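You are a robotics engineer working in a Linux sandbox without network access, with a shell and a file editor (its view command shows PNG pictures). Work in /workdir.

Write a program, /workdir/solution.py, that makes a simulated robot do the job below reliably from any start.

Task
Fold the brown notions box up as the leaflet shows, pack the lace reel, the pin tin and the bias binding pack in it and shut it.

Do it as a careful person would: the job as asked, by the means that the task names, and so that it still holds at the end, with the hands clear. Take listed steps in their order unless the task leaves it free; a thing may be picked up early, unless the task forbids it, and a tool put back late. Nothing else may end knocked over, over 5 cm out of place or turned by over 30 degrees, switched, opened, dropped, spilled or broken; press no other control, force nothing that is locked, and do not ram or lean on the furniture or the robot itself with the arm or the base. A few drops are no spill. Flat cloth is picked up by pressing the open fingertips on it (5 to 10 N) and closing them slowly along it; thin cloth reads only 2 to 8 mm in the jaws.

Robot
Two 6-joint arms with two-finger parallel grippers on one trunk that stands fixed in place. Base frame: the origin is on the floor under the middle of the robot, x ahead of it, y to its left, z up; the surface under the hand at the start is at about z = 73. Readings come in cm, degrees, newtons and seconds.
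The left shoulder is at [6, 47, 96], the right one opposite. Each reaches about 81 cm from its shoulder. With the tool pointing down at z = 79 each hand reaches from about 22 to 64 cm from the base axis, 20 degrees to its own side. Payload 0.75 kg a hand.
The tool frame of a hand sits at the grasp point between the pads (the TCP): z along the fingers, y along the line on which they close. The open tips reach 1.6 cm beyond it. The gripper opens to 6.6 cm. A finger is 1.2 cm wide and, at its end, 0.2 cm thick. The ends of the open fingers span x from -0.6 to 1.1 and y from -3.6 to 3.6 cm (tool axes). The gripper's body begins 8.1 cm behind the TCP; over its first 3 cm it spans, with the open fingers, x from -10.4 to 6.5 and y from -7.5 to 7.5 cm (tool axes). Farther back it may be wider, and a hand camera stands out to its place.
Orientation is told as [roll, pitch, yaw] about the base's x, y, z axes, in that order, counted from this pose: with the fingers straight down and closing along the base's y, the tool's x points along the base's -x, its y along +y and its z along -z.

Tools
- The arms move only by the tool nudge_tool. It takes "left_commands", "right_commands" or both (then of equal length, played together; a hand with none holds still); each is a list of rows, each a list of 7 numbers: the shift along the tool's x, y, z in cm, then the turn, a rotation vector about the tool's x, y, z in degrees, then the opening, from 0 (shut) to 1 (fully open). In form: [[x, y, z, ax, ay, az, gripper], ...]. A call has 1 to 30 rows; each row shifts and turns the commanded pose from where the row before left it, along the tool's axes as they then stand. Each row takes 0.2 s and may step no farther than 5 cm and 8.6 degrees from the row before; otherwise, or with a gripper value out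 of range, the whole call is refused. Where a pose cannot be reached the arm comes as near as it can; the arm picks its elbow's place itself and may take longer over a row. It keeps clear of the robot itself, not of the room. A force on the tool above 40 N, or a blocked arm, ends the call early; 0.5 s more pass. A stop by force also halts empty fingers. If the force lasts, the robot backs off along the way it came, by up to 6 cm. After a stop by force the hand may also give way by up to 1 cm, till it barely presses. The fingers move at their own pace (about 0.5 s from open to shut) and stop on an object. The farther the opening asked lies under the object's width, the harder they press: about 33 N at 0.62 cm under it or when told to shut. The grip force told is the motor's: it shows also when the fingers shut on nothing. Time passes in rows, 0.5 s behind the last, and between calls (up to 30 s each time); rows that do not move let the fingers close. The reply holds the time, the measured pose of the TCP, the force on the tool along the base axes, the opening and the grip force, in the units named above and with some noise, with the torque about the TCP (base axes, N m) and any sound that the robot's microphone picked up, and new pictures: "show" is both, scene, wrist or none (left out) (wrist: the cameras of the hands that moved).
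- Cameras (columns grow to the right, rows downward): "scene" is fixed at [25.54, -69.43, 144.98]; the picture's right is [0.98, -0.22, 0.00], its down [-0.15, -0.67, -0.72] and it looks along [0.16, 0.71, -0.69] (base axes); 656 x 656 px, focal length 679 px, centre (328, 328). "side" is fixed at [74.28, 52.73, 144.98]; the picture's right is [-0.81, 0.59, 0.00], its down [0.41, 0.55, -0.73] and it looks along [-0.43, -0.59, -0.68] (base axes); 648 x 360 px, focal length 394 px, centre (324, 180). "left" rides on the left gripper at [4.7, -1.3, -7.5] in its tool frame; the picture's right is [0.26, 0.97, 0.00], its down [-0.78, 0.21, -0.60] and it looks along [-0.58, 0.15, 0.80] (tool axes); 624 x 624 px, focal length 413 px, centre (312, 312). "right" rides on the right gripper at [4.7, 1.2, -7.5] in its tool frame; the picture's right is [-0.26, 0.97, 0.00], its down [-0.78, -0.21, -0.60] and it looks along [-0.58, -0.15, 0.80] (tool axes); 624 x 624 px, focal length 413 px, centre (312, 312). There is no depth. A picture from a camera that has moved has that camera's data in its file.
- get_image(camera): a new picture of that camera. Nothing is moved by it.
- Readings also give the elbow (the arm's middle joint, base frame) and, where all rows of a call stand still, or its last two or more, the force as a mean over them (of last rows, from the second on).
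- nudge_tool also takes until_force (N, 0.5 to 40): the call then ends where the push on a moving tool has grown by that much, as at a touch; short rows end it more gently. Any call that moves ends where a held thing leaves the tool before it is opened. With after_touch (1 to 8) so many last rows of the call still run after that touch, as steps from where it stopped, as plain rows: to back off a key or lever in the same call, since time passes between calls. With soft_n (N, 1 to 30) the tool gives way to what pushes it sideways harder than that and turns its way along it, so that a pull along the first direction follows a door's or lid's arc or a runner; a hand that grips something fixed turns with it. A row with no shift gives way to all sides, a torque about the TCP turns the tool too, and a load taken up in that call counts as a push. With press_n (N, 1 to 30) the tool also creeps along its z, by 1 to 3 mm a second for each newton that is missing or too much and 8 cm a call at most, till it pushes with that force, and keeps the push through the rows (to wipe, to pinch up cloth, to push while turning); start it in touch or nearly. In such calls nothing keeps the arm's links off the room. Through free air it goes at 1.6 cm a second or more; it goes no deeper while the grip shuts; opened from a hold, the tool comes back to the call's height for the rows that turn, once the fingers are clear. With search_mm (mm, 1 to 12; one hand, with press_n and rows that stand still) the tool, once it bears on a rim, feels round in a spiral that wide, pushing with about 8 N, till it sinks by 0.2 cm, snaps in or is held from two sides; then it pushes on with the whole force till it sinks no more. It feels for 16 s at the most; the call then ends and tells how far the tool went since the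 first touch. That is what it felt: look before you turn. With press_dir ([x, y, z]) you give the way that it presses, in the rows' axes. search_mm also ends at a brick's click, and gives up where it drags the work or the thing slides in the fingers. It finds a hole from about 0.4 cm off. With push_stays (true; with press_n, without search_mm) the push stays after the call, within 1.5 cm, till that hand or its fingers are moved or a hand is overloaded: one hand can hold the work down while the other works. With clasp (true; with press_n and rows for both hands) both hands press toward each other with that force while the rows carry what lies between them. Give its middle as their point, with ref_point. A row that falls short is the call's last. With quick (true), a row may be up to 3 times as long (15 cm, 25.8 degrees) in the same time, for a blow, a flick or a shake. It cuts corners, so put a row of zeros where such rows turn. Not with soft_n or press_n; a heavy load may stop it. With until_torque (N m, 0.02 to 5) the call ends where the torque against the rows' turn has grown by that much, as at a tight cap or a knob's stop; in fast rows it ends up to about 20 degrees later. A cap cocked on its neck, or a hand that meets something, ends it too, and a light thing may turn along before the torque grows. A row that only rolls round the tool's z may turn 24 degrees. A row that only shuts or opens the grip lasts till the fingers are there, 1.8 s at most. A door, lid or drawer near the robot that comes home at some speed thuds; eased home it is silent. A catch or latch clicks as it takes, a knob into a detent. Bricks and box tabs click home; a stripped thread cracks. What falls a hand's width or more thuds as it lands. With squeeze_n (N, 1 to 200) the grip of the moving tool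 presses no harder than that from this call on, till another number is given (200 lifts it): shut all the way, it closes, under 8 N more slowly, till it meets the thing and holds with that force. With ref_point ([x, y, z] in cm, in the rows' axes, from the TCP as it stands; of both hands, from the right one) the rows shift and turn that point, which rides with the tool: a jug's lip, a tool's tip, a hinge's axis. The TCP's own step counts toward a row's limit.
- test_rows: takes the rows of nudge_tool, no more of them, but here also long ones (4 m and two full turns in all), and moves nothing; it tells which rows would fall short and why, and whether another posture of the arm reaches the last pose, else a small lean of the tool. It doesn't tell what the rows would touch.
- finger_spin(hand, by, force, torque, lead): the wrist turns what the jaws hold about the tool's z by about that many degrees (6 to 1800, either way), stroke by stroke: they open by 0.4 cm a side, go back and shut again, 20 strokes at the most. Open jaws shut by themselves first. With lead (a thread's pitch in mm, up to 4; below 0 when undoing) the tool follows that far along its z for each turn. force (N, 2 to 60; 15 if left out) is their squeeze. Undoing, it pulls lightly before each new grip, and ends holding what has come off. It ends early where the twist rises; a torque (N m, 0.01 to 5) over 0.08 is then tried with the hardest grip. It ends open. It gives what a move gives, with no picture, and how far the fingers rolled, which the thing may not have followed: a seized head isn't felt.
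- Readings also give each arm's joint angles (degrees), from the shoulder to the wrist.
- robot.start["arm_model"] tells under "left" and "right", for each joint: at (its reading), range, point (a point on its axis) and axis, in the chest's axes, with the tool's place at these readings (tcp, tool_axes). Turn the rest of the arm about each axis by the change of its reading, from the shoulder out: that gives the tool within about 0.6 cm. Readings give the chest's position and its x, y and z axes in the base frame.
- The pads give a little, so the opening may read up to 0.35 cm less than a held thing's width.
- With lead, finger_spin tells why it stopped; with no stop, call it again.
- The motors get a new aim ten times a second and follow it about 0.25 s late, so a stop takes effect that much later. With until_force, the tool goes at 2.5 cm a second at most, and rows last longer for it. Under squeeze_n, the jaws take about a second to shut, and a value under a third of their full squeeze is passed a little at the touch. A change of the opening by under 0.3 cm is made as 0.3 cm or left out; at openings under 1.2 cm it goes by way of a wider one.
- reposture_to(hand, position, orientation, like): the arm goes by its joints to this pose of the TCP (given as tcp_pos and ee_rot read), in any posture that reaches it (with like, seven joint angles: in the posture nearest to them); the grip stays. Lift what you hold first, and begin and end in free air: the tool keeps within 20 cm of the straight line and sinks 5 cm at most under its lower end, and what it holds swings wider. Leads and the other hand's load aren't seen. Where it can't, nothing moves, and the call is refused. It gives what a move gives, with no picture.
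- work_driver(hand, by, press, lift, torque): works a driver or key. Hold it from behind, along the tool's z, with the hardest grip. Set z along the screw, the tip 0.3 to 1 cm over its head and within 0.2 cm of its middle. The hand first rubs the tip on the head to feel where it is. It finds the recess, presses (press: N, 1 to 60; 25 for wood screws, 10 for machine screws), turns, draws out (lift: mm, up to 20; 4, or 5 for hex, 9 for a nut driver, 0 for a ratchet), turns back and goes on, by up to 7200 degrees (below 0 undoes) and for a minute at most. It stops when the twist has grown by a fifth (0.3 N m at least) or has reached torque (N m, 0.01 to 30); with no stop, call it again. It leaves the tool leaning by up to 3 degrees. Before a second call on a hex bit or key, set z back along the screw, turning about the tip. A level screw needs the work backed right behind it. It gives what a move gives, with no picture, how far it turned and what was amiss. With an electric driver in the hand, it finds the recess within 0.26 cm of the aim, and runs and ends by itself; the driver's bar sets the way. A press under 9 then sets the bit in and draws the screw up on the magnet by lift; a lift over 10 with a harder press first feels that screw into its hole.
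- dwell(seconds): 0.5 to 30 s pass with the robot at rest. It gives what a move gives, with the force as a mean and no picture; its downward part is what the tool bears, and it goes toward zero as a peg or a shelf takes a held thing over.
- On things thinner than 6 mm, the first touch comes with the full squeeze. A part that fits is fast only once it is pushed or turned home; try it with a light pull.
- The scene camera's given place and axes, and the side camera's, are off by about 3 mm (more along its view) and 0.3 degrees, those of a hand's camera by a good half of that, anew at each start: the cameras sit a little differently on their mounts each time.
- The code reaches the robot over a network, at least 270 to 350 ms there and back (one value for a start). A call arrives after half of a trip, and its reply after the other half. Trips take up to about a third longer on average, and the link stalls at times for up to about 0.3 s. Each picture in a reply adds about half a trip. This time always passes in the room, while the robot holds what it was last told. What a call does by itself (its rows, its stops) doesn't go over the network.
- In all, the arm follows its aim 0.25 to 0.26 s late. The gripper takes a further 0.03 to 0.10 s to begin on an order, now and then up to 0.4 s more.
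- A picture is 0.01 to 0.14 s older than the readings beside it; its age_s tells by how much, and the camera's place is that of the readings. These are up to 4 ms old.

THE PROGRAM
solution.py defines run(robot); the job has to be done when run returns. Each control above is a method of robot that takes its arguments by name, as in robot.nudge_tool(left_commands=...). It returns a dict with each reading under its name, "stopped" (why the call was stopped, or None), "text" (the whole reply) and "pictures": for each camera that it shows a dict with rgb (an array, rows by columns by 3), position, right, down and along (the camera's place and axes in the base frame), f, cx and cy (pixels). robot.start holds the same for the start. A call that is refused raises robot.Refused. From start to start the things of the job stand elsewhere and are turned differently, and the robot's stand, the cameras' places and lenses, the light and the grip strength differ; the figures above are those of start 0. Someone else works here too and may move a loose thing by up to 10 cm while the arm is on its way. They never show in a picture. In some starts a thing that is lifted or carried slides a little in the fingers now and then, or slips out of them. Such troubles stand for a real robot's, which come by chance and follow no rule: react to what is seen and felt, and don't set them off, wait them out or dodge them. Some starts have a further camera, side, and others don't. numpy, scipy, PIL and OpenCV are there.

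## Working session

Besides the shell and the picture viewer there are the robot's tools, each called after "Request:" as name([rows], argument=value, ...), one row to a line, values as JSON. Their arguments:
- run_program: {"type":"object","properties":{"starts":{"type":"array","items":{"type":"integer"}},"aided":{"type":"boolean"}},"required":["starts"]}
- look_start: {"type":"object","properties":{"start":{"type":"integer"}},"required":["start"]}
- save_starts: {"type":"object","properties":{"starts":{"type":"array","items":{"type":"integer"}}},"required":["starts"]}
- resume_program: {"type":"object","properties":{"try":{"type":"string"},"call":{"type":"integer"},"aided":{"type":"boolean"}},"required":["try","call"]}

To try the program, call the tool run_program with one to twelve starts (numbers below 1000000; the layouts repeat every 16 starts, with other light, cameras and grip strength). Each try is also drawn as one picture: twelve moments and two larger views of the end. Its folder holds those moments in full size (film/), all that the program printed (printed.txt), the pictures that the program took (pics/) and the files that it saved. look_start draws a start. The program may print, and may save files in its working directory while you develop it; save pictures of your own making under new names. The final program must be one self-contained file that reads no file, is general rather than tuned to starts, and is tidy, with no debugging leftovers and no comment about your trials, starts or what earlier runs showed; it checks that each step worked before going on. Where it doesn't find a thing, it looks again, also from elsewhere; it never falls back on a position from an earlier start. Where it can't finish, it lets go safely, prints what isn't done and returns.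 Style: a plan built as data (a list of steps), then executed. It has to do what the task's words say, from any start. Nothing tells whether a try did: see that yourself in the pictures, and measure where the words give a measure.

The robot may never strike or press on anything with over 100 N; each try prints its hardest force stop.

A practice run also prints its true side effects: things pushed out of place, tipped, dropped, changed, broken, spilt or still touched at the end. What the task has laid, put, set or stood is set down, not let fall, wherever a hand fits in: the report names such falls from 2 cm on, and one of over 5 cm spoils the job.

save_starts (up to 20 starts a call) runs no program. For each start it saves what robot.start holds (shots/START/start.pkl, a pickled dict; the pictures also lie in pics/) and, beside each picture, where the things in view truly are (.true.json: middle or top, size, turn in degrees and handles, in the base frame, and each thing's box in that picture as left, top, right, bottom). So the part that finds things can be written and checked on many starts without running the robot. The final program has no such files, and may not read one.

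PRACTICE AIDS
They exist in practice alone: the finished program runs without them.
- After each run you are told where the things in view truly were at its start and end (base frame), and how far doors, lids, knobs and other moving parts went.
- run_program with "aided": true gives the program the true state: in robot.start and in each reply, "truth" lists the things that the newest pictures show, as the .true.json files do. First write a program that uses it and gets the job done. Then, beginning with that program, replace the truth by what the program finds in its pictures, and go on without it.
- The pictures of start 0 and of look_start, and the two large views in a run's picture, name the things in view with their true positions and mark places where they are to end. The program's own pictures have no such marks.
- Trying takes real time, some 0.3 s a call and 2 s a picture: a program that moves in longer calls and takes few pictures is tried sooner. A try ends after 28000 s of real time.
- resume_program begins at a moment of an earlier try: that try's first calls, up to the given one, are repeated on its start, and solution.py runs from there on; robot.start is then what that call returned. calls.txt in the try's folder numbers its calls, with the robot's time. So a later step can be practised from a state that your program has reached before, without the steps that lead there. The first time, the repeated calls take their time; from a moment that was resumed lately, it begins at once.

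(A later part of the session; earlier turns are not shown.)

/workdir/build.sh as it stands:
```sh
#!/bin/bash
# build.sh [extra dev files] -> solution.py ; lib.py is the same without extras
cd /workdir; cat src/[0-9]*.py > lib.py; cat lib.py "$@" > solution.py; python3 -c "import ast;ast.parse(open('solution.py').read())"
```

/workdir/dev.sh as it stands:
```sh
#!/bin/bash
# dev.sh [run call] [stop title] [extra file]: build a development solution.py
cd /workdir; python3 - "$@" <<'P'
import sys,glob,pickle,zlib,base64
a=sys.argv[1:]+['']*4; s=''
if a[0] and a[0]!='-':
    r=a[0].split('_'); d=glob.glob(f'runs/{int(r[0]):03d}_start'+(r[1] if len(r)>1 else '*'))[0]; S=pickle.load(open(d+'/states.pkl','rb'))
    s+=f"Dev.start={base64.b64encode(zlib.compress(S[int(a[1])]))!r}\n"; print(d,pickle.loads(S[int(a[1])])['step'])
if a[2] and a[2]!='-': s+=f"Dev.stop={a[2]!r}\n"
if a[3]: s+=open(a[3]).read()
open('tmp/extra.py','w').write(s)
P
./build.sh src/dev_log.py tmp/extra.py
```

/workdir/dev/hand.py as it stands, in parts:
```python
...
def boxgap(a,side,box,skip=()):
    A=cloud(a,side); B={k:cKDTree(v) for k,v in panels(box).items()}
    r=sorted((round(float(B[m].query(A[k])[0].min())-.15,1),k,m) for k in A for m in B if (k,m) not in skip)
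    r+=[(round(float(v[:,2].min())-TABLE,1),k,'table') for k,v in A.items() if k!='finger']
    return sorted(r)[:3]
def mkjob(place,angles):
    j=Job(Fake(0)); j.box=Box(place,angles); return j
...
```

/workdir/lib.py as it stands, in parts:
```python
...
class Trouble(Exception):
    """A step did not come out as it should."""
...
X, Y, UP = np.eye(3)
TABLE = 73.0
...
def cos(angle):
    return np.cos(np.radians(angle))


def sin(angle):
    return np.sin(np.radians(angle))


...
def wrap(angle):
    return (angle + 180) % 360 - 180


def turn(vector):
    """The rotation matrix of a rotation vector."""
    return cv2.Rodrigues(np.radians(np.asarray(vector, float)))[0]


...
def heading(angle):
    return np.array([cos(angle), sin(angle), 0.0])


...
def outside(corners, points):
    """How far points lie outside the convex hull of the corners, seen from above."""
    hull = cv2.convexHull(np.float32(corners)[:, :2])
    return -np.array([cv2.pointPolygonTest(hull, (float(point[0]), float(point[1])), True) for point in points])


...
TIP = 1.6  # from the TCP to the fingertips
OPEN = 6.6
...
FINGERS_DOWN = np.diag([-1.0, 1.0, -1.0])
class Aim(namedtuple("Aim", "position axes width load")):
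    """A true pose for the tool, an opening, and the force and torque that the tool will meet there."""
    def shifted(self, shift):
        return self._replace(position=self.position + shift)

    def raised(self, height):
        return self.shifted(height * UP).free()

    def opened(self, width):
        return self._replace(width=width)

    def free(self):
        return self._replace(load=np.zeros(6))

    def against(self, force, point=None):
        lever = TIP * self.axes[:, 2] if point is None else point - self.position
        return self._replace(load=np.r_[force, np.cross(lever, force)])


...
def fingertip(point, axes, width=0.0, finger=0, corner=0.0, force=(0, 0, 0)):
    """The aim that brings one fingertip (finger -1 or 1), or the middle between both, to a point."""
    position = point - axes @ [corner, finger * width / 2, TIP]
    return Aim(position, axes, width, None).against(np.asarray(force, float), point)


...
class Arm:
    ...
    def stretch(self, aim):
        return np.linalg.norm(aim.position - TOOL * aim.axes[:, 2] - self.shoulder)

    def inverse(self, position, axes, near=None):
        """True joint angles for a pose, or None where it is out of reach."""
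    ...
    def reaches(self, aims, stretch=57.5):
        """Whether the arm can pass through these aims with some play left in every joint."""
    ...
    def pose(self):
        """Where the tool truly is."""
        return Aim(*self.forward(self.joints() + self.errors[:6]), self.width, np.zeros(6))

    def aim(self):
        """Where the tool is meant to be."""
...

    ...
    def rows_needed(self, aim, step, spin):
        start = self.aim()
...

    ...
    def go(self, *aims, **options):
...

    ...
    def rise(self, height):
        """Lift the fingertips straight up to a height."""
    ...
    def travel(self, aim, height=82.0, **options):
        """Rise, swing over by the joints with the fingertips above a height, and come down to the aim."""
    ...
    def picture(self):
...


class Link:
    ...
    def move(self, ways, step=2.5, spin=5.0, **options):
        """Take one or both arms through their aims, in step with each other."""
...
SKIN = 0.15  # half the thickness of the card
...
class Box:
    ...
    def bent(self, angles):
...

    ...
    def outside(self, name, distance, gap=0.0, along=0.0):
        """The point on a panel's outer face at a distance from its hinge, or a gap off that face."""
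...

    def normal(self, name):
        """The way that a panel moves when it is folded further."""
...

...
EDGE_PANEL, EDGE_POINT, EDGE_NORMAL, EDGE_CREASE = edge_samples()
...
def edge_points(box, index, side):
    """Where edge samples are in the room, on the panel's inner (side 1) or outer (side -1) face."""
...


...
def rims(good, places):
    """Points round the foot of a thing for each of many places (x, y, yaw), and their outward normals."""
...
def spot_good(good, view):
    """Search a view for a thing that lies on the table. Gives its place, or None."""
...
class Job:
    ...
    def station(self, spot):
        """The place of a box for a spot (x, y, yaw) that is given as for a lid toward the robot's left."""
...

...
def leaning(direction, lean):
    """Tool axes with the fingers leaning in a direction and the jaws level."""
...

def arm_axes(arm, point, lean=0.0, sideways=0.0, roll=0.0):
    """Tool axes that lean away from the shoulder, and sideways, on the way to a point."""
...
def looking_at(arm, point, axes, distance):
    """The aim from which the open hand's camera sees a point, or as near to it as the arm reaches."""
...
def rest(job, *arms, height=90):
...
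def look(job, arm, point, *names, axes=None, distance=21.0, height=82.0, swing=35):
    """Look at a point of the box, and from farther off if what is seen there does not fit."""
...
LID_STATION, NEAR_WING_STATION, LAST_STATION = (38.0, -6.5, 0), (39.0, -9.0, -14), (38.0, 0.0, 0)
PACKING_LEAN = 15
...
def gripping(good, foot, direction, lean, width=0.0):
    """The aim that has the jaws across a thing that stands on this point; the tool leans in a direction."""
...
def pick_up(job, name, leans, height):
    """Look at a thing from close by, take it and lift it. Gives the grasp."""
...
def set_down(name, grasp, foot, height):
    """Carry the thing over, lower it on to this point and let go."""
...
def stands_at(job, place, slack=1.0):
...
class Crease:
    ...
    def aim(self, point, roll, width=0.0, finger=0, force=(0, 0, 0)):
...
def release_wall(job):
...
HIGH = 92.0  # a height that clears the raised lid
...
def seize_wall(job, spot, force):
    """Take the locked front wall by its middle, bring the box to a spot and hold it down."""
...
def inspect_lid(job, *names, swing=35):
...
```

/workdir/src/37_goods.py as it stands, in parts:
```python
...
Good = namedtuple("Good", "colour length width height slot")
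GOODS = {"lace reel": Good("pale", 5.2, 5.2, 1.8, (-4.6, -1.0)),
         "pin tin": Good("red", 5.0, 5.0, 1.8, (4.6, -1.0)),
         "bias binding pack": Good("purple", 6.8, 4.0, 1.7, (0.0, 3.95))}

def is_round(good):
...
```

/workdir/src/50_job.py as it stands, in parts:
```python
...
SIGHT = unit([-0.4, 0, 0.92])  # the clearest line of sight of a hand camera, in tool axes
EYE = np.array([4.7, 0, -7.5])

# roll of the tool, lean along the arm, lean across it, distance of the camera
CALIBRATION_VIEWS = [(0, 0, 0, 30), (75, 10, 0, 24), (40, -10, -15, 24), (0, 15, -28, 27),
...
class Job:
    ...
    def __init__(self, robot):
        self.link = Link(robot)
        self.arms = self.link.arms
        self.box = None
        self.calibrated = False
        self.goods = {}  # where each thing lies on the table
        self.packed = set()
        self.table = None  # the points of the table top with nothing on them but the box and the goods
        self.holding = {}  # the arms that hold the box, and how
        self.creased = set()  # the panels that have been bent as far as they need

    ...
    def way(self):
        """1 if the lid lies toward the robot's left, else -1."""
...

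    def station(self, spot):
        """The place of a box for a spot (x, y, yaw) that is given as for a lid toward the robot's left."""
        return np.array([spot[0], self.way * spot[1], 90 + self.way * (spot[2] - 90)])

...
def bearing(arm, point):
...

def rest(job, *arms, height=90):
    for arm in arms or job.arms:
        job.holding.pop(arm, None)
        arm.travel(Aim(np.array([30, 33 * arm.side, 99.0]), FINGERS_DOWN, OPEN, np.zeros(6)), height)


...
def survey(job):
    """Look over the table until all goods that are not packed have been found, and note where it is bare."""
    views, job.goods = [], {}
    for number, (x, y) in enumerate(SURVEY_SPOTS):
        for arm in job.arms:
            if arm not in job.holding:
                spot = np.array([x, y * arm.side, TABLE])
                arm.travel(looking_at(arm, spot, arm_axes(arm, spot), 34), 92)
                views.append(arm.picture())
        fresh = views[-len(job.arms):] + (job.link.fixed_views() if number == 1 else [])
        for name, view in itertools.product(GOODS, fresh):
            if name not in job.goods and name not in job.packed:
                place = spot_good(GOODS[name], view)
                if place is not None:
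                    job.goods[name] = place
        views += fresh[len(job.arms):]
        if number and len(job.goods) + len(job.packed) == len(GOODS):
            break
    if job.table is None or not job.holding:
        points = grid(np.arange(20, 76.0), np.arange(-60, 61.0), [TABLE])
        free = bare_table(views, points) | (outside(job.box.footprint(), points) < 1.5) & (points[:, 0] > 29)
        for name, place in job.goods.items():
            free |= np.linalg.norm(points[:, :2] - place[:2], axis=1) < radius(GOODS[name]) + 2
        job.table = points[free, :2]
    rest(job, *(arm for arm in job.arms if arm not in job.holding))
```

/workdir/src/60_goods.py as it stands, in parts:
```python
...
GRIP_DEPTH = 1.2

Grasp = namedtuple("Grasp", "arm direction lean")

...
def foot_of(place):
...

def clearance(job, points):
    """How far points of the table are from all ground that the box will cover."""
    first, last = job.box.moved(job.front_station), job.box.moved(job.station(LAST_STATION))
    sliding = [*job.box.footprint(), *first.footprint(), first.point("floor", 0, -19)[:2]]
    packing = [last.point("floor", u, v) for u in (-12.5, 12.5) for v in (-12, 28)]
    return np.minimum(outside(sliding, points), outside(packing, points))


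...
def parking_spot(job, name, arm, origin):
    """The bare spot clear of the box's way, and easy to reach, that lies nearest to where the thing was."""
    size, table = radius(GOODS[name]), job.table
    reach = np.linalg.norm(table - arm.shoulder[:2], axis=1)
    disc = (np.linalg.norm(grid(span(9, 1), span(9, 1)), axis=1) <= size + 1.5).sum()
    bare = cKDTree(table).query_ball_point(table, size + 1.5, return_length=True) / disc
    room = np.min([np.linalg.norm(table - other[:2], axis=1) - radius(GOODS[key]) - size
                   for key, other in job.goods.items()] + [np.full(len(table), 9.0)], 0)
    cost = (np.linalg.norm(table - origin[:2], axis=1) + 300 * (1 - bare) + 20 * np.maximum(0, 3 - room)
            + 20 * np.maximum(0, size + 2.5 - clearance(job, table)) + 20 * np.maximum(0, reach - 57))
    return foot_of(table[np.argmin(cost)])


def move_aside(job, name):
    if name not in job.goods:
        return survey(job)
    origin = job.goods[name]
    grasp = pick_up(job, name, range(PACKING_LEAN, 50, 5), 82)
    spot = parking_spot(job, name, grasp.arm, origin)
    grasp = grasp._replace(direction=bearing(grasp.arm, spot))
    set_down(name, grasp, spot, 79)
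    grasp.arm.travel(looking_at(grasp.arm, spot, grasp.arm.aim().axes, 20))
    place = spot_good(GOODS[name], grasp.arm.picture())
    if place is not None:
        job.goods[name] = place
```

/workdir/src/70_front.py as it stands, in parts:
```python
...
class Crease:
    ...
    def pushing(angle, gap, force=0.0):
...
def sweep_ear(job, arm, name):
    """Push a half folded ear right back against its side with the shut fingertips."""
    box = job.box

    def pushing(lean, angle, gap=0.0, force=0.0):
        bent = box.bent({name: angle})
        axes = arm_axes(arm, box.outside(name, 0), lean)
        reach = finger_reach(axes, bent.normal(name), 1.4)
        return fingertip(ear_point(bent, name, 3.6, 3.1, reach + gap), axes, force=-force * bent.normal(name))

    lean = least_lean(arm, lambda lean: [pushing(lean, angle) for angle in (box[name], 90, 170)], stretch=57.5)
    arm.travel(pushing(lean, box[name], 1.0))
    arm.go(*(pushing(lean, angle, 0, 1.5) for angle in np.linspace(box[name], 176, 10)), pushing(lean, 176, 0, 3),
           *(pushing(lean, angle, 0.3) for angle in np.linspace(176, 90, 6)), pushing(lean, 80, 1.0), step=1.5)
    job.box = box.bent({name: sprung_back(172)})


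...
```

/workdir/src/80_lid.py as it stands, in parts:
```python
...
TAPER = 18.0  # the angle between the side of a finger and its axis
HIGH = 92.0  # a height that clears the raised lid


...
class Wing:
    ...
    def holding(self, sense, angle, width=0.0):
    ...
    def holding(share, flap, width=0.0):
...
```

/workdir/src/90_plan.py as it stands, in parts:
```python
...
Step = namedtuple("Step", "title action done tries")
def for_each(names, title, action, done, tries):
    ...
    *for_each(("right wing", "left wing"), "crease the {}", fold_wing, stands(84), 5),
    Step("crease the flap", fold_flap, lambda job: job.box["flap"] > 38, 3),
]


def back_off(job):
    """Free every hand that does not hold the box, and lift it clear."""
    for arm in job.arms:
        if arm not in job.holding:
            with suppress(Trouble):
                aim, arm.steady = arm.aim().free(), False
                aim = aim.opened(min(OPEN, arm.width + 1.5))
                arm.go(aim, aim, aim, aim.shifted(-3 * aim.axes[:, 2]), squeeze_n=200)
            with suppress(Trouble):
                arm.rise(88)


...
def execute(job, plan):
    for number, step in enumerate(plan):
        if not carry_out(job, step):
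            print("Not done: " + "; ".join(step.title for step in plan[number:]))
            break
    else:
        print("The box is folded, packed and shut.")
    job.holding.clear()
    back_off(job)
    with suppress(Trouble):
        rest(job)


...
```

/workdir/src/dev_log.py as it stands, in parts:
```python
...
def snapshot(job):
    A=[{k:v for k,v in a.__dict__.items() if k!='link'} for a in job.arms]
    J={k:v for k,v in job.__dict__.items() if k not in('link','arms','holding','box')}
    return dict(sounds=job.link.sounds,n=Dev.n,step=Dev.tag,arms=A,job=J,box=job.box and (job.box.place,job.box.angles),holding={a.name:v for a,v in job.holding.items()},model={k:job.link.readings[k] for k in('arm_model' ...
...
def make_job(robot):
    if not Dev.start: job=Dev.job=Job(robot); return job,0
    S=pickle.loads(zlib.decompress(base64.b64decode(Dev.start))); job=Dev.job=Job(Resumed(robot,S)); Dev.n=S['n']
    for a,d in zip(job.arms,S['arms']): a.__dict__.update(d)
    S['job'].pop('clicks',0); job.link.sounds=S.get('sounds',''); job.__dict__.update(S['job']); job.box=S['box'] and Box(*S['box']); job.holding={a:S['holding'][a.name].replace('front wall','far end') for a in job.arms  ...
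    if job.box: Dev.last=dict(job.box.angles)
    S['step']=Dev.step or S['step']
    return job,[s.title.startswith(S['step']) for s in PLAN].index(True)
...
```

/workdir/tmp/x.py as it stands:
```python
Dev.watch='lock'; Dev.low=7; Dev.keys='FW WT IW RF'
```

```bash
cd /workdir
python3 - <<'P'
import re
s=open('src/37_goods.py').read()
s=s.replace('(-4.6, -1.0)','(-3.4, -2.2)').replace('(4.6, -1.0)','(3.4, -2.2)').replace('(0.0, 3.95)','(0.0, 3.3)')
open('src/37_goods.py','w').write(s)
s=open('src/90_plan.py').read()
s=s.replace('''lambda job: job.box["flap"] > 38, 3),
''','''lambda job: job.box["flap"] > 38, 3),
    Step("stand the box ready for packing", stand_box,
         lambda job: not job.holding and stands_at(job, job.station(LAST_STATION)), 3),
    *for_each(GOODS, "pack the {}", pack, lambda job, name: name in job.packed, 6),
    Step("shut the lid", shut_lid, is_shut, 4),
''')
open('src/90_plan.py','w').write(s)
P
cat > src/85_shut.py <<'E'


# ---------------------------------------------------------------------------------- packing and shutting

def inspect_inside(job, arm):
    """Look down into the box and note which goods lie on its floor."""
    point = job.box.point("floor", 0, 0)
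    look(job, arm, point, axes=arm_axes(arm, point, -12), distance=29, height=HIGH)


def stand_box(job):
    seize_wall(job, LAST_STATION, 0)
    release_wall(job)
    inspect_inside(job, job.front)


def pack(job, name):
    good = GOODS[name]
    grasp = pick_up(job, name, [PACKING_LEAN], HIGH)
    arm, box = grasp.arm, job.box
    along = wrap(2 * box.place[2]) / 2
    grasp = grasp._replace(direction=along - 90 * arm.side * is_round(good))
    height = box.outside("flap", 4)[2] + 3 if arm is job.back else TABLE + 8
    set_down(name, grasp, box.point("floor", *good.slot, SKIN), height)
    job.packed.add(name)
    inspect_inside(job, arm)


class Shutting:
    """The aims of both hands while they shut the lid."""

    def __init__(self, job):
        self.box, self.front, self.back = job.box, job.front, job.back

    def anchor(self, v, height=0.0, force=0.0):
        """The front hand, lying low, with its open fingers on the wall top."""
        return fingertip(self.box.point("floor", 0, v, 4.85 + height), leaning(self.box.place[2] + 90, 63),
                         corner=0.6, force=force * UP).opened(4)

    def on_lid(self, wall, lid, lean, distance, gap, width, rear, force):
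        axes = leaning(self.box.place[2] - 90, lean) @ turn(-90 * self.back.side * UP)
        point = self.box.bent({"back wall": wall, "lid": lid}).outside("lid", distance, gap)
        return fingertip(point, axes, width, rear * np.sign(axes[:, 1] @ self.box.backward), force=force)

    def raising(self, wall, lid, distance=10.5, gap=0.2, width=0.0, force=0.0):
        """The back hand with its upper finger behind the lid."""
        slope = max(0, 63 - wall - lid)
        push = -force * self.box.bent({"back wall": wall, "lid": lid}).normal("lid")
        return self.on_lid(wall, lid, 50, distance, gap + 2.3 * sin(slope) / cos(slope), width, -1, push)

    def lowering(self, lid, down=0.0, forward=0.0, gap=0.0):
        """The back hand with both open fingertips on the lid; the rear one, by the hinge, holds the box down."""
        return self.on_lid(90, lid, 90 - lid, 0.7, gap, OPEN, 1, down * UP + forward * self.box.backward)

    def tucking(self, lid, flap, force=0.0, gap=0.0):
        """The front hand with the back of its shut fingers against the edge of the flap."""
        box = self.box.bent({"back wall": 90, "lid": lid, "flap": flap})
        edge, slope = box.outside("flap", 3.9), np.clip(lid + flap - 165, -20, 5)
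        drop = min(2, edge[2] - TABLE - 5.55)
        tip = edge - drop * UP + (drop * sin(slope) / cos(slope) - 0.2 - gap) * box.backward
        axes = leaning(box.place[2] + 90, slope + 23) @ turn(-90 * self.front.side * UP)
        return fingertip(tip, axes).against(-force * (cos(slope + 20) * box.backward + sin(slope + 20) * UP), edge)


def shut_lid(job):
    """Bring the lid down with one hand while the other first holds the box and then tucks the flap in."""
    front, back = job.front, job.back
    inspect_lid(job, "back wall", "lid", "flap", swing=20)
    rest(job, back)
    inspect_inside(job, front)
    aims, (wall, lid, flap) = Shutting(job), (job.box[name] for name in ("back wall", "lid", "flap"))
    front.travel(aims.anchor(-6, 3), 84)
    front.go(aims.anchor(-6, 0.5), aims.anchor(-6), aims.anchor(-6, force=16), step=1)
    start = aims.raising(wall, lid, gap=1.2)
    back.travel(start.shifted(-6 * start.axes[:, 2]), HIGH)
    back.go(start, *(aims.raising(angle, lid, force=1) for angle in np.linspace(wall + 5, 90, 7)),
            *(aims.raising(90, max(lid, angle), distance, width=width, force=2)
              for angle, distance, width in ((0, 10.5, 0), (12, 9.5, 3), (24, 8.3, OPEN), (36, 7.3, OPEN))))
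    back.go(aims.lowering(max(lid, 45), 2, 2), aims.lowering(53, 2, 2), aims.lowering(61, 3, 2), aims.lowering(61, 12, 3))
    front.go(aims.anchor(-6), aims.anchor(-6.2, 0.6), aims.anchor(-9, 0.6), aims.anchor(-13, 1))
    back.go(aims.lowering(64, 15, 3))
    front.travel(aims.tucking(64, flap, gap=2.5), TABLE + 6)
    front.go(*[aims.tucking(64, flap, gap=0.7)] * 4)
    job.link.move({front: [aims.tucking(*stage) for stage in ((64, flap + 6, 1.5), (64, 70, 3.5), (64, 85, 5.5), (64, 100, 6.5),
                                                              (65, 108, 6.5), (69, 107, 6.5), (72, 105, 6.5))],
                   back: [aims.lowering(angle, 15, forward) for angle, forward in (
                       (64, 3), (64, 4), (64, 5), (64, 5), (65, 5), (70, 5), (76, 5))]}, step=0.5)
    job.link.move({front: [aims.tucking(72, 105, gap=0.5), aims.tucking(72, 105, gap=4).raised(0.6)],
                   back: [aims.lowering(77, 15, 3), aims.lowering(78, 15, 2)]})
    back.go(aims.lowering(85, 15, 1), aims.lowering(92, 15), step=1)
    back.go(aims.lowering(92), aims.lowering(90, gap=2), aims.lowering(90, gap=6))
    job.box = job.box.bent({"back wall": 88, "lid": 92, "flap": 87})
    rest(job, back)
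    look(job, front, job.box.point("floor", 0, 0, 4), "back wall", "lid", distance=27, height=HIGH)


def is_shut(job):
    return job.box["back wall"] > 80 and job.box["back wall"] + job.box["lid"] > 174
E
./build.sh; cat > tmp/a.py <<'E'
from dev.hand import *
A=FRONT|{'wall top':88,'inner wall':92,'left back ear':90,'right back ear':90,'left wing':94,'right wing':94,'flap':48,'back wall':29}
for yaw in (0,180):
    j=mkjob((38,0,yaw),A); S=Shutting(j); f,b=j.front,j.back
    def J(a,aim): 
        q=a.inverse(*aim[:2]); return (None if q is None else q.round(0),round(a.stretch(aim),1))
    def B(bw,lid,fl=48): return j.box.bent({'back wall':bw,'lid':lid,'flap':fl})
    an=S.anchor(-6); print('anchor',J(f,an),boxgap(an,f.side,B(90,61),[('finger','wall top'),('finger','front wall'),('finger','inner wall')]))
    st=S.raising(29,0,gap=1.2)
    for t,a,bx in (('pre',st.shifted(-6*st.axes[:,2]),B(29,0)),('start',st,B(29,0)),('r45',S.raising(45,0),B(45,0)),('r70',S.raising(70,0),B(70,0)),('r90',S.raising(90,0),B(90,0)),('l36',S.raising(90,36,7.3,width=6.6),B(90,36)),('T61',S.lowering(61),B(90,61)),('T92',S.lowering(92),B(90,92))):
        print(t,J(b,a),boxgap(a,b.side,bx),gap(a,b.side,an,f.side))
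    for l,fl,g,l2 in ((64,48,2.5,64),(64,70,0,64),(64,100,0,64),(65,108,0,65),(72,105,0,76),(72,105,4,78)):
        a=S.tucking(l,fl,0,g); print('tuck',l,fl,J(f,a),a.axes[:,0].round(1),boxgap(a,f.side,B(90,l2,fl)),gap(a,f.side,S.lowering(l2),b.side))
    print(gap(a,f.side,S.lowering(92),b.side))
    for n,g in GOODS.items():
        for arm in j.arms:
            a=gripping(g,j.box.point('floor',*g.slot,SKIN),-90*arm.side*is_round(g),15,g.width+.7)
            print(n,arm.name,J(arm,a),J(arm,a.raised(14)),boxgap(a,arm.side,j.box,[('finger','floor')]))
    for arm in j.arms:
        p=j.box.point('floor',0,0); a=looking_at(arm,p,arm_axes(arm,p,-12),29); print('look',J(arm,a),a.position,boxgap(a,arm.side,j.box))
E
python3 -m tmp.a
```

```text
anchor (array([  35.,   41.,  110.,  107.,   50., -149.]), np.float64(39.6)) [(0.7, 'finger', 'flap'), (1.2, 'finger', 'left front ear'), (1.2, 'finger', 'right front ear')]
pre (array([ -7.,  22., 127., -72.,  53.,  50.]), np.float64(32.3)) [(3.5, 'finger', 'flap'), (3.7, 'finger', 'lid'), (8.7, 'finger', 'left wing')] (31.8, 'finger', 'finger')
start (array([-15.,  30., 124., -83.,  48.,  56.]), np.float64(33.4)) [(0.8, 'finger', 'flap'), (0.8, 'finger', 'lid'), (3.2, 'plate', 'flap')] (27.1, 'finger', 'finger')
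r45 (array([-21.,  22., 123., -78.,  47.,  42.]), np.float64(34.2)) [(0.2, 'finger', 'flap'), (0.2, 'finger', 'lid'), (4.6, 'cube', 'flap')] (24.2, 'finger', 'finger')
r70 (array([-29.,  19., 116., -74.,  44.,  27.]), np.float64(37.1)) [(0.1, 'finger', 'lid'), (0.3, 'finger', 'flap'), (6.5, 'plate', 'flap')] (19.8, 'finger', 'finger')
r90 (array([-36.,  22., 108., -72.,  41.,  18.]), np.float64(40.0)) [(0.1, 'finger', 'lid'), (1.0, 'finger', 'flap'), (6.9, 'finger', 'left wing')] (15.8, 'finger', 'finger')
l36 (array([-39.,  33., 106., -84.,  37.,  32.]), np.float64(40.9)) [(0.2, 'finger', 'lid'), (0.8, 'finger', 'back wall'), (3.4, 'finger', 'left back ear')] (9.8, 'finger', 'finger')
T61 (array([-46.,  35.,  92., -35.,  36., -20.]), np.float64(46.1)) [(0.0, 'finger', 'lid'), (0.4, 'finger', 'back wall'), (3.0, 'finger', 'left back ear')] (6.6, 'finger', 'finger')
T92 (array([-54.,  51.,  60.,   1.,  71., -55.]), np.float64(55.2)) [(0.0, 'finger', 'lid'), (0.4, 'finger', 'back wall'), (2.9, 'finger', 'left back ear')] (3.9, 'finger', 'finger')
tuck 64 48 (array([47., 33., 89.,  2., 56., 46.]), np.float64(47.2)) [-1.  0. -0.] [(2.3, 'finger', 'flap'), (5.0, 'finger', 'front wall'), (5.0, 'finger', 'wall top')] (5.1, 'plate', 'plate')
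tuck 64 70 (array([49., 39., 82.,  2., 57., 48.]), np.float64(49.4)) [-1.  0. -0.] [(0.1, 'finger', 'flap'), (1.5, 'finger', 'front wall'), (1.5, 'finger', 'wall top')] (1.9, 'plate', 'plate')
tuck 64 100 (array([46., 35., 93., 25., 39., 28.]), np.float64(45.9)) [-1.  0. -0.] [(0.0, 'finger', 'flap'), (0.4, 'finger', 'inner wall'), (0.4, 'finger', 'wall top')] (3.3, 'plate', 'plate')
tuck 65 108 (array([44., 35., 96., 36., 34., 17.]), np.float64(44.9)) [-1.  0. -0.] [(0.1, 'finger', 'flap'), (0.6, 'finger', 'inner wall'), (0.6, 'finger', 'wall top')] (3.5, 'plate', 'plate')
tuck 72 105 (array([44., 35., 96., 37., 34., 16.]), np.float64(44.6)) [-1.  0. -0.] [(0.1, 'finger', 'flap'), (0.3, 'finger', 'lid'), (0.4, 'finger', 'inner wall')] (1.3, 'plate', 'plate')
tuck 72 105 (array([ 40.,  31., 104.,  41.,  33.,   8.]), np.float64(41.9)) [-1.  0. -0.] [(2.7, 'finger', 'front wall'), (2.7, 'finger', 'wall top'), (3.4, 'finger', 'inner wall')] (4.9, 'plate', 'plate')
(2.4, 'plate', 'plate')
lace reel left (array([-57.,  50.,  72., -11.,  46.,  40.]), np.float64(52.3)) (array([-57.,  38.,  66.,  -9.,  64.,  36.]), np.float64(53.8)) [(0.2, 'finger', 'left side'), (2.9, 'finger', 'inner wall'), (2.9, 'finger', 'wall top')]
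lace reel right (array([ 54.,  44.,  84.,  14.,  40., -46.]), np.float64(48.7)) (array([ 54.,  30.,  79.,  10.,  59., -40.]), np.float64(50.3)) [(0.2, 'finger', 'left side'), (0.6, 'finger', 'inner wall'), (0.6, 'finger', 'wall top')]
pin tin left (array([-51.,  58.,  55., -11.,  56.,  44.]), np.float64(56.3)) (array([-51.,  48.,  47., -10.,  74.,  41.]), np.float64(57.7)) [(0.3, 'finger', 'right side'), (2.9, 'finger', 'inner wall'), (2.9, 'finger', 'wall top')]
pin tin right (array([ 48.,  51.,  69.,  13.,  49., -50.]), np.float64(52.9)) (array([ 48.,  39.,  63.,  11.,  67., -45.]), np.float64(54.5)) [(0.3, 'finger', 'right side'), (0.6, 'finger', 'inner wall'), (0.6, 'finger', 'wall top')]
bias binding pack left (array([-59.,  48.,  76.,  17.,  49., -69.]), np.float64(51.1)) (array([-59.,  35.,  70.,  14.,  67., -63.]), np.float64(52.7)) [(0.6, 'finger', 'left back ear'), (1.1, 'finger', 'back wall'), (2.4, 'finger', 'right back ear')]
bias binding pack right (array([ 62.,  60.,  51., -15.,  62.,  68.]), np.float64(56.9)) (array([ 62.,  50.,  43., -13.,  80.,  64.]), np.float64(58.3)) [(0.6, 'finger', 'left back ear'), (1.1, 'finger', 'back wall'), (2.4, 'finger', 'right back ear')]
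look (array([-56.,  41.,  52.,  -0.,  99.,   0.]), np.float64(56.8)) [34.2  5.6 93.3] [(13.2, 'finger', 'left wing'), (13.7, 'finger', 'left side'), (13.9, 'finger', 'left back ear')]
look (array([56., 41., 52.,  0., 99., -0.]), np.float64(56.8)) [34.2 -5.6 93.3] [(13.5, 'finger', 'front wall'), (13.5, 'finger', 'inner wall'), (13.5, 'finger', 'wall top')]
anchor (array([ -35.,   41.,  110., -107.,   50.,  149.]), np.float64(39.6)) [(0.7, 'finger', 'flap'), (1.2, 'finger', 'left front ear'), (1.2, 'finger', 'right front ear')]
pre (array([  7.,  22., 127.,  72.,  53., -50.]), np.float64(32.3)) [(3.5, 'finger', 'flap'), (3.7, 'finger', 'lid'), (8.7, 'finger', 'left wing')] (31.8, 'finger', 'finger')
start (array([ 15.,  30., 124.,  83.,  48., -56.]), np.float64(33.4)) [(0.8, 'finger', 'flap'), (0.8, 'finger', 'lid'), (3.2, 'plate', 'flap')] (27.1, 'finger', 'finger')
r45 (array([ 21.,  22., 123.,  78.,  47., -42.]), np.float64(34.2)) [(0.2, 'finger', 'flap'), (0.2, 'finger', 'lid'), (4.6, 'cube', 'flap')] (24.2, 'finger', 'finger')
r70 (array([ 29.,  19., 116.,  74.,  44., -27.]), np.float64(37.1)) [(0.1, 'finger', 'lid'), (0.3, 'finger', 'flap'), (6.5, 'plate', 'flap')] (19.8, 'finger', 'finger')
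r90 (array([ 36.,  22., 108.,  72.,  41., -18.]), np.float64(40.0)) [(0.1, 'finger', 'lid'), (1.0, 'finger', 'flap'), (6.9, 'finger', 'left wing')] (15.8, 'finger', 'finger')
l36 (array([ 39.,  33., 106.,  84.,  37., -32.]), np.float64(40.9)) [(0.2, 'finger', 'lid'), (0.8, 'finger', 'back wall'), (3.4, 'finger', 'left back ear')] (9.8, 'finger', 'finger')
T61 (array([46., 35., 92., 35., 36., 20.]), np.float64(46.1)) [(0.0, 'finger', 'lid'), (0.4, 'finger', 'back wall'), (3.0, 'finger', 'left back ear')] (6.6, 'finger', 'finger')
T92 (array([54., 51., 60., -1., 71., 55.]), np.float64(55.2)) [(0.0, 'finger', 'lid'), (0.4, 'finger', 'back wall'), (2.9, 'finger', 'left back ear')] (3.9, 'finger', 'finger')
tuck 64 48 (array([-47.,  33.,  89.,  -2.,  56., -46.]), np.float64(47.2)) [-1.  0. -0.] [(2.3, 'finger', 'flap'), (5.0, 'finger', 'front wall'), (5.0, 'finger', 'wall top')] (5.1, 'plate', 'plate')
tuck 64 70 (array([-49.,  39.,  82.,  -2.,  57., -48.]), np.float64(49.4)) [-1.  0. -0.] [(0.1, 'finger', 'flap'), (1.5, 'finger', 'front wall'), (1.5, 'finger', 'wall top')] (1.9, 'plate', 'plate')
tuck 64 100 (array([-46.,  35.,  93., -25.,  39., -28.]), np.float64(45.9)) [-1.  0. -0.] [(0.0, 'finger', 'flap'), (0.4, 'finger', 'inner wall'), (0.4, 'finger', 'wall top')] (3.3, 'plate', 'plate')
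tuck 65 108 (array([-44.,  35.,  96., -36.,  34., -17.]), np.float64(44.9)) [-1.  0. -0.] [(0.1, 'finger', 'flap'), (0.6, 'finger', 'inner wall'), (0.6, 'finger', 'wall top')] (3.5, 'plate', 'plate')
tuck 72 105 (array([-44.,  35.,  96., -37.,  34., -16.]), np.float64(44.6)) [-1.  0. -0.] [(0.1, 'finger', 'flap'), (0.3, 'finger', 'lid'), (0.4, 'finger', 'inner wall')] (1.3, 'plate', 'plate')
tuck 72 105 (array([-40.,  31., 104., -41.,  33.,  -8.]), np.float64(41.9)) [-1.  0. -0.] [(2.7, 'finger', 'front wall'), (2.7, 'finger', 'wall top'), (3.4, 'finger', 'inner wall')] (4.9, 'plate', 'plate')
(2.4, 'plate', 'plate')
lace reel left (array([-48.,  51.,  69., -13.,  49.,  50.]), np.float64(52.9)) (array([-48.,  39.,  63., -11.,  67.,  45.]), np.float64(54.5)) [(0.2, 'finger', 'left side'), (0.6, 'finger', 'inner wall'), (0.6, 'finger', 'wall top')]
lace reel right (array([ 51.,  58.,  55.,  11.,  56., -44.]), np.float64(56.3)) (array([ 51.,  48.,  47.,  10.,  74., -41.]), np.float64(57.7)) [(0.2, 'finger', 'left side'), (2.9, 'finger', 'inner wall'), (2.9, 'finger', 'wall top')]
pin tin left (array([-54.,  44.,  84., -14.,  40.,  46.]), np.float64(48.7)) (array([-54.,  30.,  79., -10.,  59.,  40.]), np.float64(50.3)) [(0.3, 'finger', 'right side'), (0.6, 'finger', 'inner wall'), (0.6, 'finger', 'wall top')]
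pin tin right (array([ 57.,  50.,  72.,  11.,  46., -40.]), np.float64(52.3)) (array([ 57.,  38.,  66.,   9.,  64., -36.]), np.float64(53.8)) [(0.3, 'finger', 'right side'), (2.9, 'finger', 'inner wall'), (2.9, 'finger', 'wall top')]
bias binding pack left (array([-62.,  60.,  51.,  15.,  62., -68.]), np.float64(56.9)) (array([-62.,  50.,  43.,  13.,  80., -64.]), np.float64(58.3)) [(0.6, 'finger', 'right back ear'), (1.1, 'finger', 'back wall'), (2.4, 'finger', 'left back ear')]
bias binding pack right (array([ 59.,  48.,  76., -17.,  49.,  69.]), np.float64(51.1)) (array([ 59.,  35.,  70., -14.,  67.,  63.]), np.float64(52.7)) [(0.6, 'finger', 'right back ear'), (1.1, 'finger', 'back wall'), (2.4, 'finger', 'left back ear')]
look (array([-56.,  41.,  52.,  -0.,  99.,   0.]), np.float64(56.8)) [34.2  5.6 93.3] [(13.5, 'finger', 'front wall'), (13.5, 'finger', 'inner wall'), (13.5, 'finger', 'wall top')]
look (array([56., 41., 52.,  0., 99., -0.]), np.float64(56.8)) [34.2 -5.6 93.3] [(13.2, 'finger', 'right wing'), (13.7, 'finger', 'right side'), (13.9, 'finger', 'right back ear')]
```

```bash
cd /workdir; sed -i 's/axes = leaning(box.place\[2\] + 90, slope + 23)/axes = leaning(box.place[2] + 90, slope + 23 + 0.7 * (lid - 64))/' src/85_shut.py
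echo "Dev.watch='shut'; Dev.low=9; Dev.keys='WT BW LID FL'" > tmp/x.py; ./dev.sh 104_5 411 - tmp/x.py
```

```text
runs/104_start5 crease the flap
```

Request:
resume_program(try="104_start5", call=411, aided=true)

```text
start 5: the program ran to its end; ended at 1202 s after 177 calls; force stops 0; side effects: nb lace was dropped, not set down; lace reel was let fall 13 cm into its place; picture: runs/105_start5/film.png
truly, at the start (base frame, cm): brown notions box middle [43.2, -3.2, 73.1], turned -21.0 degrees; lace reel middle [71.1, 22.8, 73.9], turned 151.0 degrees; brown notions box inside top [43.3, -3.0, 73.3], turned -21.0 degrees; pin tin middle [35.5, -29.9, 73.9], turned 60.0 degrees; bias binding pack middle [41.3, 30.1, 73.8], turned -95.0 degrees; brown notions box inner wall middle [37.9, -17.0, 73.1], turned to 0.0 degrees (shut 90.0, open 0.0); brown notions box left front ear middle [29.5, -8.1, 73.1], turned to -0.0 degrees (shut 90.0, open 0.0); brown notions box wall top middle [38.9, -14.5, 73.1], turned to -0.0 degrees (shut 90.0, open 0.0); brown notions box front wall middle [39.9, -11.9, 73.1], turned to -0.0 degrees (shut 90.0, open 0.0); brown notions box left side middle [32.9, 0.8, 73.1], turned to 0.0 degrees (shut 90.0, open 0.0); brown notions box left back ear middle [36.2, 9.4, 73.1], turned to 0.0 degrees (shut 90.0, open 0.0); brown notions box left lid wing middle [40.5, 17.6, 73.1], turned to 0.0 degrees (shut 90.0, open 0.0); brown notions box right front ear middle [50.1, -16.0, 73.1], turned to -0.0 degrees (shut 90.0, open 0.0); brown notions box right side middle [53.6, -7.2, 73.1], turned to 0.0 degrees (shut 90.0, open 0.0); brown notions box lid middle [49.7, 13.7, 73.1], turned to -0.0 degrees (shut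 90.0, open 0.0); brown notions box back wall middle [46.6, 5.5, 73.1], turned to -0.0 degrees (shut 90.0, open 0.0)
truly, at the end (base frame, cm): brown notions box middle [37.7, -0.2, 73.1], turned 0.0 degrees; lace reel middle [40.6, 1.4, 74.2], turned 172.0 degrees; brown notions box inside top [37.7, -0.1, 73.3], turned 0.0 degrees; pin tin middle [35.9, -36.1, 73.9], turned 80.0 degrees; bias binding pack middle [38.5, 35.0, 73.8], turned -18.0 degrees; brown notions box lid flap middle [37.6, 22.6, 83.4], turned to 48.1 degrees (shut 90.0, open 0.0); brown notions box left lid wing middle [29.6, 15.9, 80.2], turned to 94.5 degrees (shut 90.0, open 0.0); brown notions box lid middle [37.6, 16.6, 78.4], turned to 0.1 degrees (shut 90.0, open 0.0); brown notions box right lid wing middle [45.7, 16.0, 80.2], turned to 94.8 degrees (shut 90.0, open 0.0); folded red blouse middle [46.8, 51.5, 75.7], turned -89.0 degrees; brown notions box wall top middle [37.7, -6.8, 78.0], turned to 86.3 degrees (shut 90.0, open 0.0); brown notions box back wall middle [37.6, 8.8, 74.3], turned to 28.1 degrees (shut 90.0, open 0.0); brown notions box left back ear middle [31.7, 6.3, 75.6], turned to 90.6 degrees (shut 90.0, open 0.0); folded red blouse middle [47.5, 50.7, 73.9], turned -91.0 degrees; brown notions box front wall middle [37.7, -7.2, 75.6], turned to 89.4 degrees (shut 90.0, open 0.0); brown notions box right back ear middle [43.6, 6.6, 75.6], turned to 85.0 degrees (shut 90.0, open 0.0)
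truly, parts that move: brown notions box inner wall turns from 90 (shut) to 0 (open) degrees: 0 at the start, 0 to 109.7 on the way, 92.8 at the end; brown notions box left front ear turns from 90 (shut) to 0 (open) degrees: -0 at the start, -0 to 89.6 on the way, 89.6 at the end; brown notions box wall top turns from 90 (shut) to 0 (open) degrees: -0 at the start, -0 to 87.8 on the way, 86.3 at the end; brown notions box front wall turns from 90 (shut) to 0 (open) degrees: -0 at the start, -0 to 90.5 on the way, 89.4 at the end; brown notions box left side turns from 90 (shut) to 0 (open) degrees: 0 at the start, 0 to 89.1 on the way, 89.1 at the end; brown notions box left back ear turns from 90 (shut) to 0 (open) degrees: 0 at the start, 0 to 90.9 on the way, 90.6 at the end; brown notions box left lid wing turns from 90 (shut) to 0 (open) degrees: 0 at the start, 0 to 172 on the way, 94.5 at the end; brown notions box right front ear turns from 90 (shut) to 0 (open) degrees: -0 at the start, -0 to 89.6 on the way, 89.6 at the end
411:crease the flap #418 t=911 [37.8 -6.6 -1.7] [-0.   0.2 -1.7] LS=85/89! RF=82/90! LB=94/91! BW=28/28 LID=2 FL=45/48
418:stand the box ready for pa #423 t=923 [37.9 -0.   0. ] [0.2 0.2 0. ] LF=85/90! RF=83/90! LB=94/91! WT=90/86!
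   #430 left hand out of reach, approached as far as the arm can: row 10 (row 10: the arm would meet the other arm; sh
423:pack the lace reel #430 t=940 [37.9 -0.   0. ] [0.2 0.2 0. ] LF=85/90! LB=94/91! WT=90/86!
pack the lace reel: an arm fell short of its aim
   #431 heard: thud
433:pack the lace reel #462 t=993 [37.9 -0.   0. ] [0.2 0.2 0. ] LF=85/90! LB=94/91! WT=90/86!
pack the lace reel: the lace reel is not found within reach
464:pack the lace reel #492 t=1042 [37.9 -0.   0. ] [0.2 0.2 0. ] RF=83/90! WT=90/86!
pack the lace reel: the lace reel is not found within reach
494:pack the lace reel #522 t=1092 [37.9 -0.   0. ] [0.2 0.2 0. ] RF=83/90! WT=90/86!
pack the lace reel: the lace reel is not found within reach
524:pack the lace reel #552 t=1142 [37.9 -0.   0. ] [0.2 0.2 0. ] RF=83/90! WT=90/86!
pack the lace reel: the lace reel is not found within reach
554:pack the lace reel #582 t=1191 [37.9 -0.   0. ] [0.2 0.2 0. ] RF=83/90! WT=90/86!
pack the lace reel: the lace reel is not found within reach
Not done: pack the lace reel; pack the pin tin; pack the bias binding pack; shut the lid
```

```bash
cd /workdir; python3 - <<'P'
s=open('src/50_job.py').read()
s=s.replace('''        self.packed = set()
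''','''        self.packed = {}  # where each thing lies in the box
        self.grasp = None  # the thing that is being carried
''')
s=s.replace('''def rest(job, *arms, height=90):
    for arm in arms or job.arms:
        job.holding.pop(arm, None)
        arm.travel(Aim(np.array([30, 33 * arm.side, 99.0]), FINGERS_DOWN, OPEN, np.zeros(6)), height)
''','''def rest(job, *arms):
    """Take the given hands, unless they hold the box, up and out of the way."""
    for arm in arms:
        aim = Aim(np.array([30, 33 * arm.side, 99.0]), FINGERS_DOWN, OPEN, np.zeros(6))
        if arm not in job.holding and arm.rows_needed(aim, 0.5, 2) > 1:
            arm.travel(aim, HIGH)
''')
s=s.replace('    rest(job)\n','    rest(job, *job.arms)\n').replace('rest(job, *(arm for arm in job.arms if arm not in job.holding))','rest(job, *job.arms)')
s=s.replace('''EYE = np.array([4.7, 0, -7.5])
''','''EYE = np.array([4.7, 0, -7.5])
HIGH = 92.0  # a height that clears the raised lid
''').replace("spot), 34), 92)","spot), 34), HIGH)")
s=s.replace('''    def station(self, spot):''','''    def other(self, arm):
        return self.arms[arm.side > 0]

    def station(self, spot):''')
s=s.replace('''    views, job.goods = [], {}
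''','''    views, job.goods = [], {}
    rest(job, *job.arms)
''')
open('src/50_job.py','w').write(s)
s=open('src/80_lid.py').read()
s=s.replace('HIGH = 92.0  # a height that clears the raised lid\n','')
open('src/80_lid.py','w').write(s)
s=open('src/70_front.py').read()
s=s.replace("pushing(lean, 176, 0, 3),","pushing(lean, 176, 0, 5),")
open('src/70_front.py','w').write(s)

s=open('src/60_goods.py').read()
a=s.index('Grasp = namedtuple'); b=s.index('def clearance(job')
s=s[:a]+'''Grasp = namedtuple("Grasp", "name arm foot direction lean width")


def gripping(grasp):
    """The aim that has the jaws across a thing that stands on the foot point; the tool leans in a direction."""
    name, _, foot, direction, lean, width = grasp
    point = foot + (GOODS[name].height - GRIP_DEPTH + 0.6 * sin(lean)) * UP + 0.5 * sin(lean) * heading(direction)
    return fingertip(point, leaning(direction, lean)).opened(width)


def room_for_hand(aim, points):
    """How far the nearest of some points is from the fingers and the gripper's body."""
    x, y, z = ((points - aim.position) @ aim.axes).T
    depth = TIP - z
    taper = np.clip(depth, 0, 6.5)
    fingers = np.max([np.abs(x) - 0.6 - 0.33 * taper, np.abs(y) - aim.width / 2 - 0.2 - 0.43 * taper, -depth], 0)
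    body = np.max([np.abs(x + 2.5) - 9.2, np.abs(y) - 7.7, 9 - depth], 0)
    return np.minimum(fingers, body).min()


def choose_grasp(job, name, leans):
    """The most upright grasp within reach that keeps the hand clear of the box and the other goods, or None."""
    good, places = GOODS[name], job.goods | job.packed
    place, inside, options = places[name], name in job.packed, []
    foot = np.array([*place[:2], TABLE + 2 * SKIN * inside])
    card = edge_points(job.box, np.arange(len(EDGE_PANEL)), np.zeros(len(EDGE_PANEL)))
    obstacles = np.vstack([card[card[:, 2] > TABLE + 1]] + [
        rims(GOODS[key], other[None])[0][0] + GOODS[key].height * UP for key, other in places.items() if key != name]
        + [self_far])
    for arm in job.arms:
        radial = bearing(arm, foot)
        if is_round(good):
            directions = [(radial + skew, abs(skew) / 30) for skew in range(-90, 91, 10)]
        else:
            directions = [(place[2] + half + skew, abs(skew) * 3 + abs(wrap(place[2] + half - radial)) / 30)
                          for half in (0, 180) for skew in (0, -10, 10, -20, 20)]
        for (direction, cost), lean in itertools.product(directions, leans):
            grasp = Grasp(name, arm, foot, direction, lean, good.width + 0.9 if inside else OPEN)
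            aim = gripping(grasp)
            room = room_for_hand(aim, obstacles)
            if room > -0.4 and arm.reaches([aim, aim.raised(6)], 58):
                options.append((cost + lean + 20 * max(0, 1.2 - room) + arm.stretch(aim) / 10, grasp))
    return min(options, key=lambda option: option[0])[1] if options else None


def pick_up(job, name, leans, height):
    """Look at a thing on the table from close by, until it is where it was last seen, and take it."""
    good = GOODS[name]
    for _ in range(4):
        if name not in job.goods:
            survey(job)
        grasp = choose_grasp(job, name, leans) if name in job.goods else None
        if grasp is None:
            job.goods.pop(name, None)
            raise Trouble(f"the {name} is not found within reach")
        arm, expected = grasp.arm, job.goods.pop(name)
        rest(job, job.other(arm))
        arm.travel(looking_at(arm, grasp.foot + good.height * UP, gripping(grasp).axes, 18), height)
        place = spot_good(good, arm.picture())
        if place is not None:
            turned = 0 if is_round(good) else wrap(2 * (place[2] - expected[2])) / 2
            if np.linalg.norm((place - expected)[:2]) < 2 and abs(turned) < 17:
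                return take(job, grasp._replace(foot=np.array([*place[:2], TABLE]), direction=grasp.direction + turned))
            job.goods[name] = place
    raise Trouble(f"the {name} does not stay where it was seen")


def take(job, grasp):
    arm, aim = grasp.arm, gripping(grasp)
    arm.go(aim.raised(4), aim, step=2)
    job.grasp = grasp
    arm.go(*[aim.opened(0)] * 7, squeeze_n=10)
    arm.go(aim.opened(0).raised(2))
    check_grasp(job)


def check_grasp(job):
    name, arm = job.grasp[:2]
    if abs(arm.width - GOODS[name].width) > 0.6:
        raise Trouble(f"the {name} is not properly in the hand")


def set_down(job, foot, direction, height):
    """Carry the thing over, lower it on to this point and let go."""
    name, arm = job.grasp[:2]
    aim = gripping(job.grasp._replace(foot=foot - 0.05 * UP, direction=direction, width=0))
    arm.travel(aim.raised(min(6.5, height - foot[2])), height)
    if arm.width > 1:
        arm.go(aim.raised(1.5), step=2)
    if arm.width < 1:
        raise Trouble(f"the {name} has slipped from the hand")
    arm.go(aim.raised(0.5), aim)
    free, job.grasp = aim.opened(min(OPEN, arm.width + 0.8)), None
    arm.go(*[free] * 3, free.raised(1.5), free.raised(6.5), step=2)


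def put_back(job):
    """Set a thing that is still in the hand down where it was taken from."""
    for _ in range(3):
        if job.grasp and job.grasp.arm.width > 1:
            arm, foot = job.grasp.arm, job.grasp.foot
            near = np.linalg.norm((arm.pose().position - foot)[:2]) < 3
            with suppress(Trouble):
                rest(job, job.other(arm))
                set_down(job, foot, job.grasp.direction, TABLE + 2 if near else HIGH)
    job.grasp = None


'''+s[b:]
s=s.replace('''    obstacles = np.vstack([card[card[:, 2] > TABLE + 1]] + [
        rims(GOODS[key], other[None])[0][0] + GOODS[key].height * UP for key, other in places.items() if key != name]
        + [self_far])
''','''    obstacles = np.vstack([card[card[:, 2] > TABLE + 1]] + [
        rims(GOODS[key], other[None])[0][0] + GOODS[key].height * UP for key, other in places.items() if key != name])
''').replace("return np.minimum(fingers, body).min()","return np.minimum(fingers, body).min(initial=9)")
s=s.replace("    return foot_of(table[np.argmin(cost)])","    return np.array([*table[np.argmin(cost)], TABLE])")
a=s.index('    origin = job.goods[name]\n    grasp = pick_up')
s=s[:a]+'''    pick_up(job, name, range(PACKING_LEAN, 50, 5), 82)
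    arm = job.grasp.arm
    spot = parking_spot(job, name, arm, job.grasp.foot)
    set_down(job, spot, bearing(arm, spot), 79)
    arm.travel(looking_at(arm, spot, arm.aim().axes, 20))
    place = spot_good(GOODS[name], arm.picture())
    if place is not None:
        job.goods[name] = place
'''
open('src/60_goods.py','w').write(s)

s=open('src/85_shut.py').read()
a=s.index('def inspect_inside'); b=s.index('class Shutting')
s=s[:a]+'''def inspect_inside(job, arm):
    """Look down into the box and note which goods lie on its floor."""
    point = job.box.point("floor", 0, 0)
    rest(job, job.other(arm))
    look(job, arm, point, axes=arm_axes(arm, point, -12), distance=29, height=HIGH)


def stand_box(job):
    rest(job, job.back)
    seize_wall(job, LAST_STATION, 0)
    release_wall(job)
    inspect_inside(job, job.front)


def pack(job, name):
    good = GOODS[name]
    pick_up(job, name, [PACKING_LEAN], HIGH)
    arm, box = job.grasp.arm, job.box
    direction = wrap(2 * box.place[2]) / 2 - 90 * arm.side * is_round(good)
    height = box.outside("flap", 4)[2] + 3 if arm is job.back else TABLE + 8
    set_down(job, box.point("floor", *good.slot, SKIN), direction, height)
    job.packed[name] = np.r_[box.point("floor", *good.slot)[:2], 0]
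    inspect_inside(job, arm)


'''+s[b:]
s=s.replace('''    inspect_lid(job, "back wall", "lid", "flap", swing=20)
    rest(job, back)
''','''    rest(job, front)
    inspect_lid(job, "back wall", "lid", "flap", swing=20)
''')
open('src/85_shut.py','w').write(s)

s=open('src/90_plan.py').read()
s=s.replace('''    for arm in job.arms:
        if arm not in job.holding:
            with suppress(Trouble):
                aim, arm.steady = arm.aim().free(), False
                aim = aim.opened(min(OPEN, arm.width + 1.5))
                arm.go(aim, aim, aim, aim.shifted(-3 * aim.axes[:, 2]), squeeze_n=200)
            with suppress(Trouble):
                arm.rise(88)
''','''    put_back(job)
    for arm in job.arms:
        if arm not in job.holding:
            with suppress(Trouble):
                aim, arm.steady = arm.aim().free(), False
                widths = np.linspace(arm.width, OPEN, 6) if arm.width > 0.1 else [0]
                arm.go(*map(aim.opened, widths), aim.opened(widths[-1]).shifted(-3 * aim.axes[:, 2]), squeeze_n=200)
            with suppress(Trouble):
                arm.rise(HIGH)
''').replace("        rest(job)\n","        rest(job, *job.arms)\n")
open('src/90_plan.py','w').write(s)
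s=open('src/dev_log.py').read()
s=s.replace("job.box=S['box'] and","job.packed=dict(job.packed); job.box=S['box'] and").replace("not in('link','arms','holding','box')","not in('link','arms','holding','box','grasp')")
open('src/dev_log.py','w').write(s)
P
grep -n "rest(job\|foot_of" src/*.py; ./dev.sh 105_5 418 - tmp/x.py
```

```text
src/50_job.py:100:def rest(job, *arms):
src/50_job.py:143:    rest(job, *job.arms)
src/50_job.py:154:        rest(job, arm)
src/50_job.py:162:    rest(job, *job.arms)
src/50_job.py:184:    rest(job, *job.arms)
src/60_goods.py:64:        rest(job, job.other(arm))
src/60_goods.py:111:                rest(job, job.other(arm))
src/85_shut.py:8:    rest(job, job.other(arm))
src/85_shut.py:13:    rest(job, job.back)
src/85_shut.py:69:    rest(job, front)
src/85_shut.py:94:    rest(job, back)
src/90_plan.py:76:        rest(job, *job.arms)
runs/105_start5 stand the box ready for packing
```

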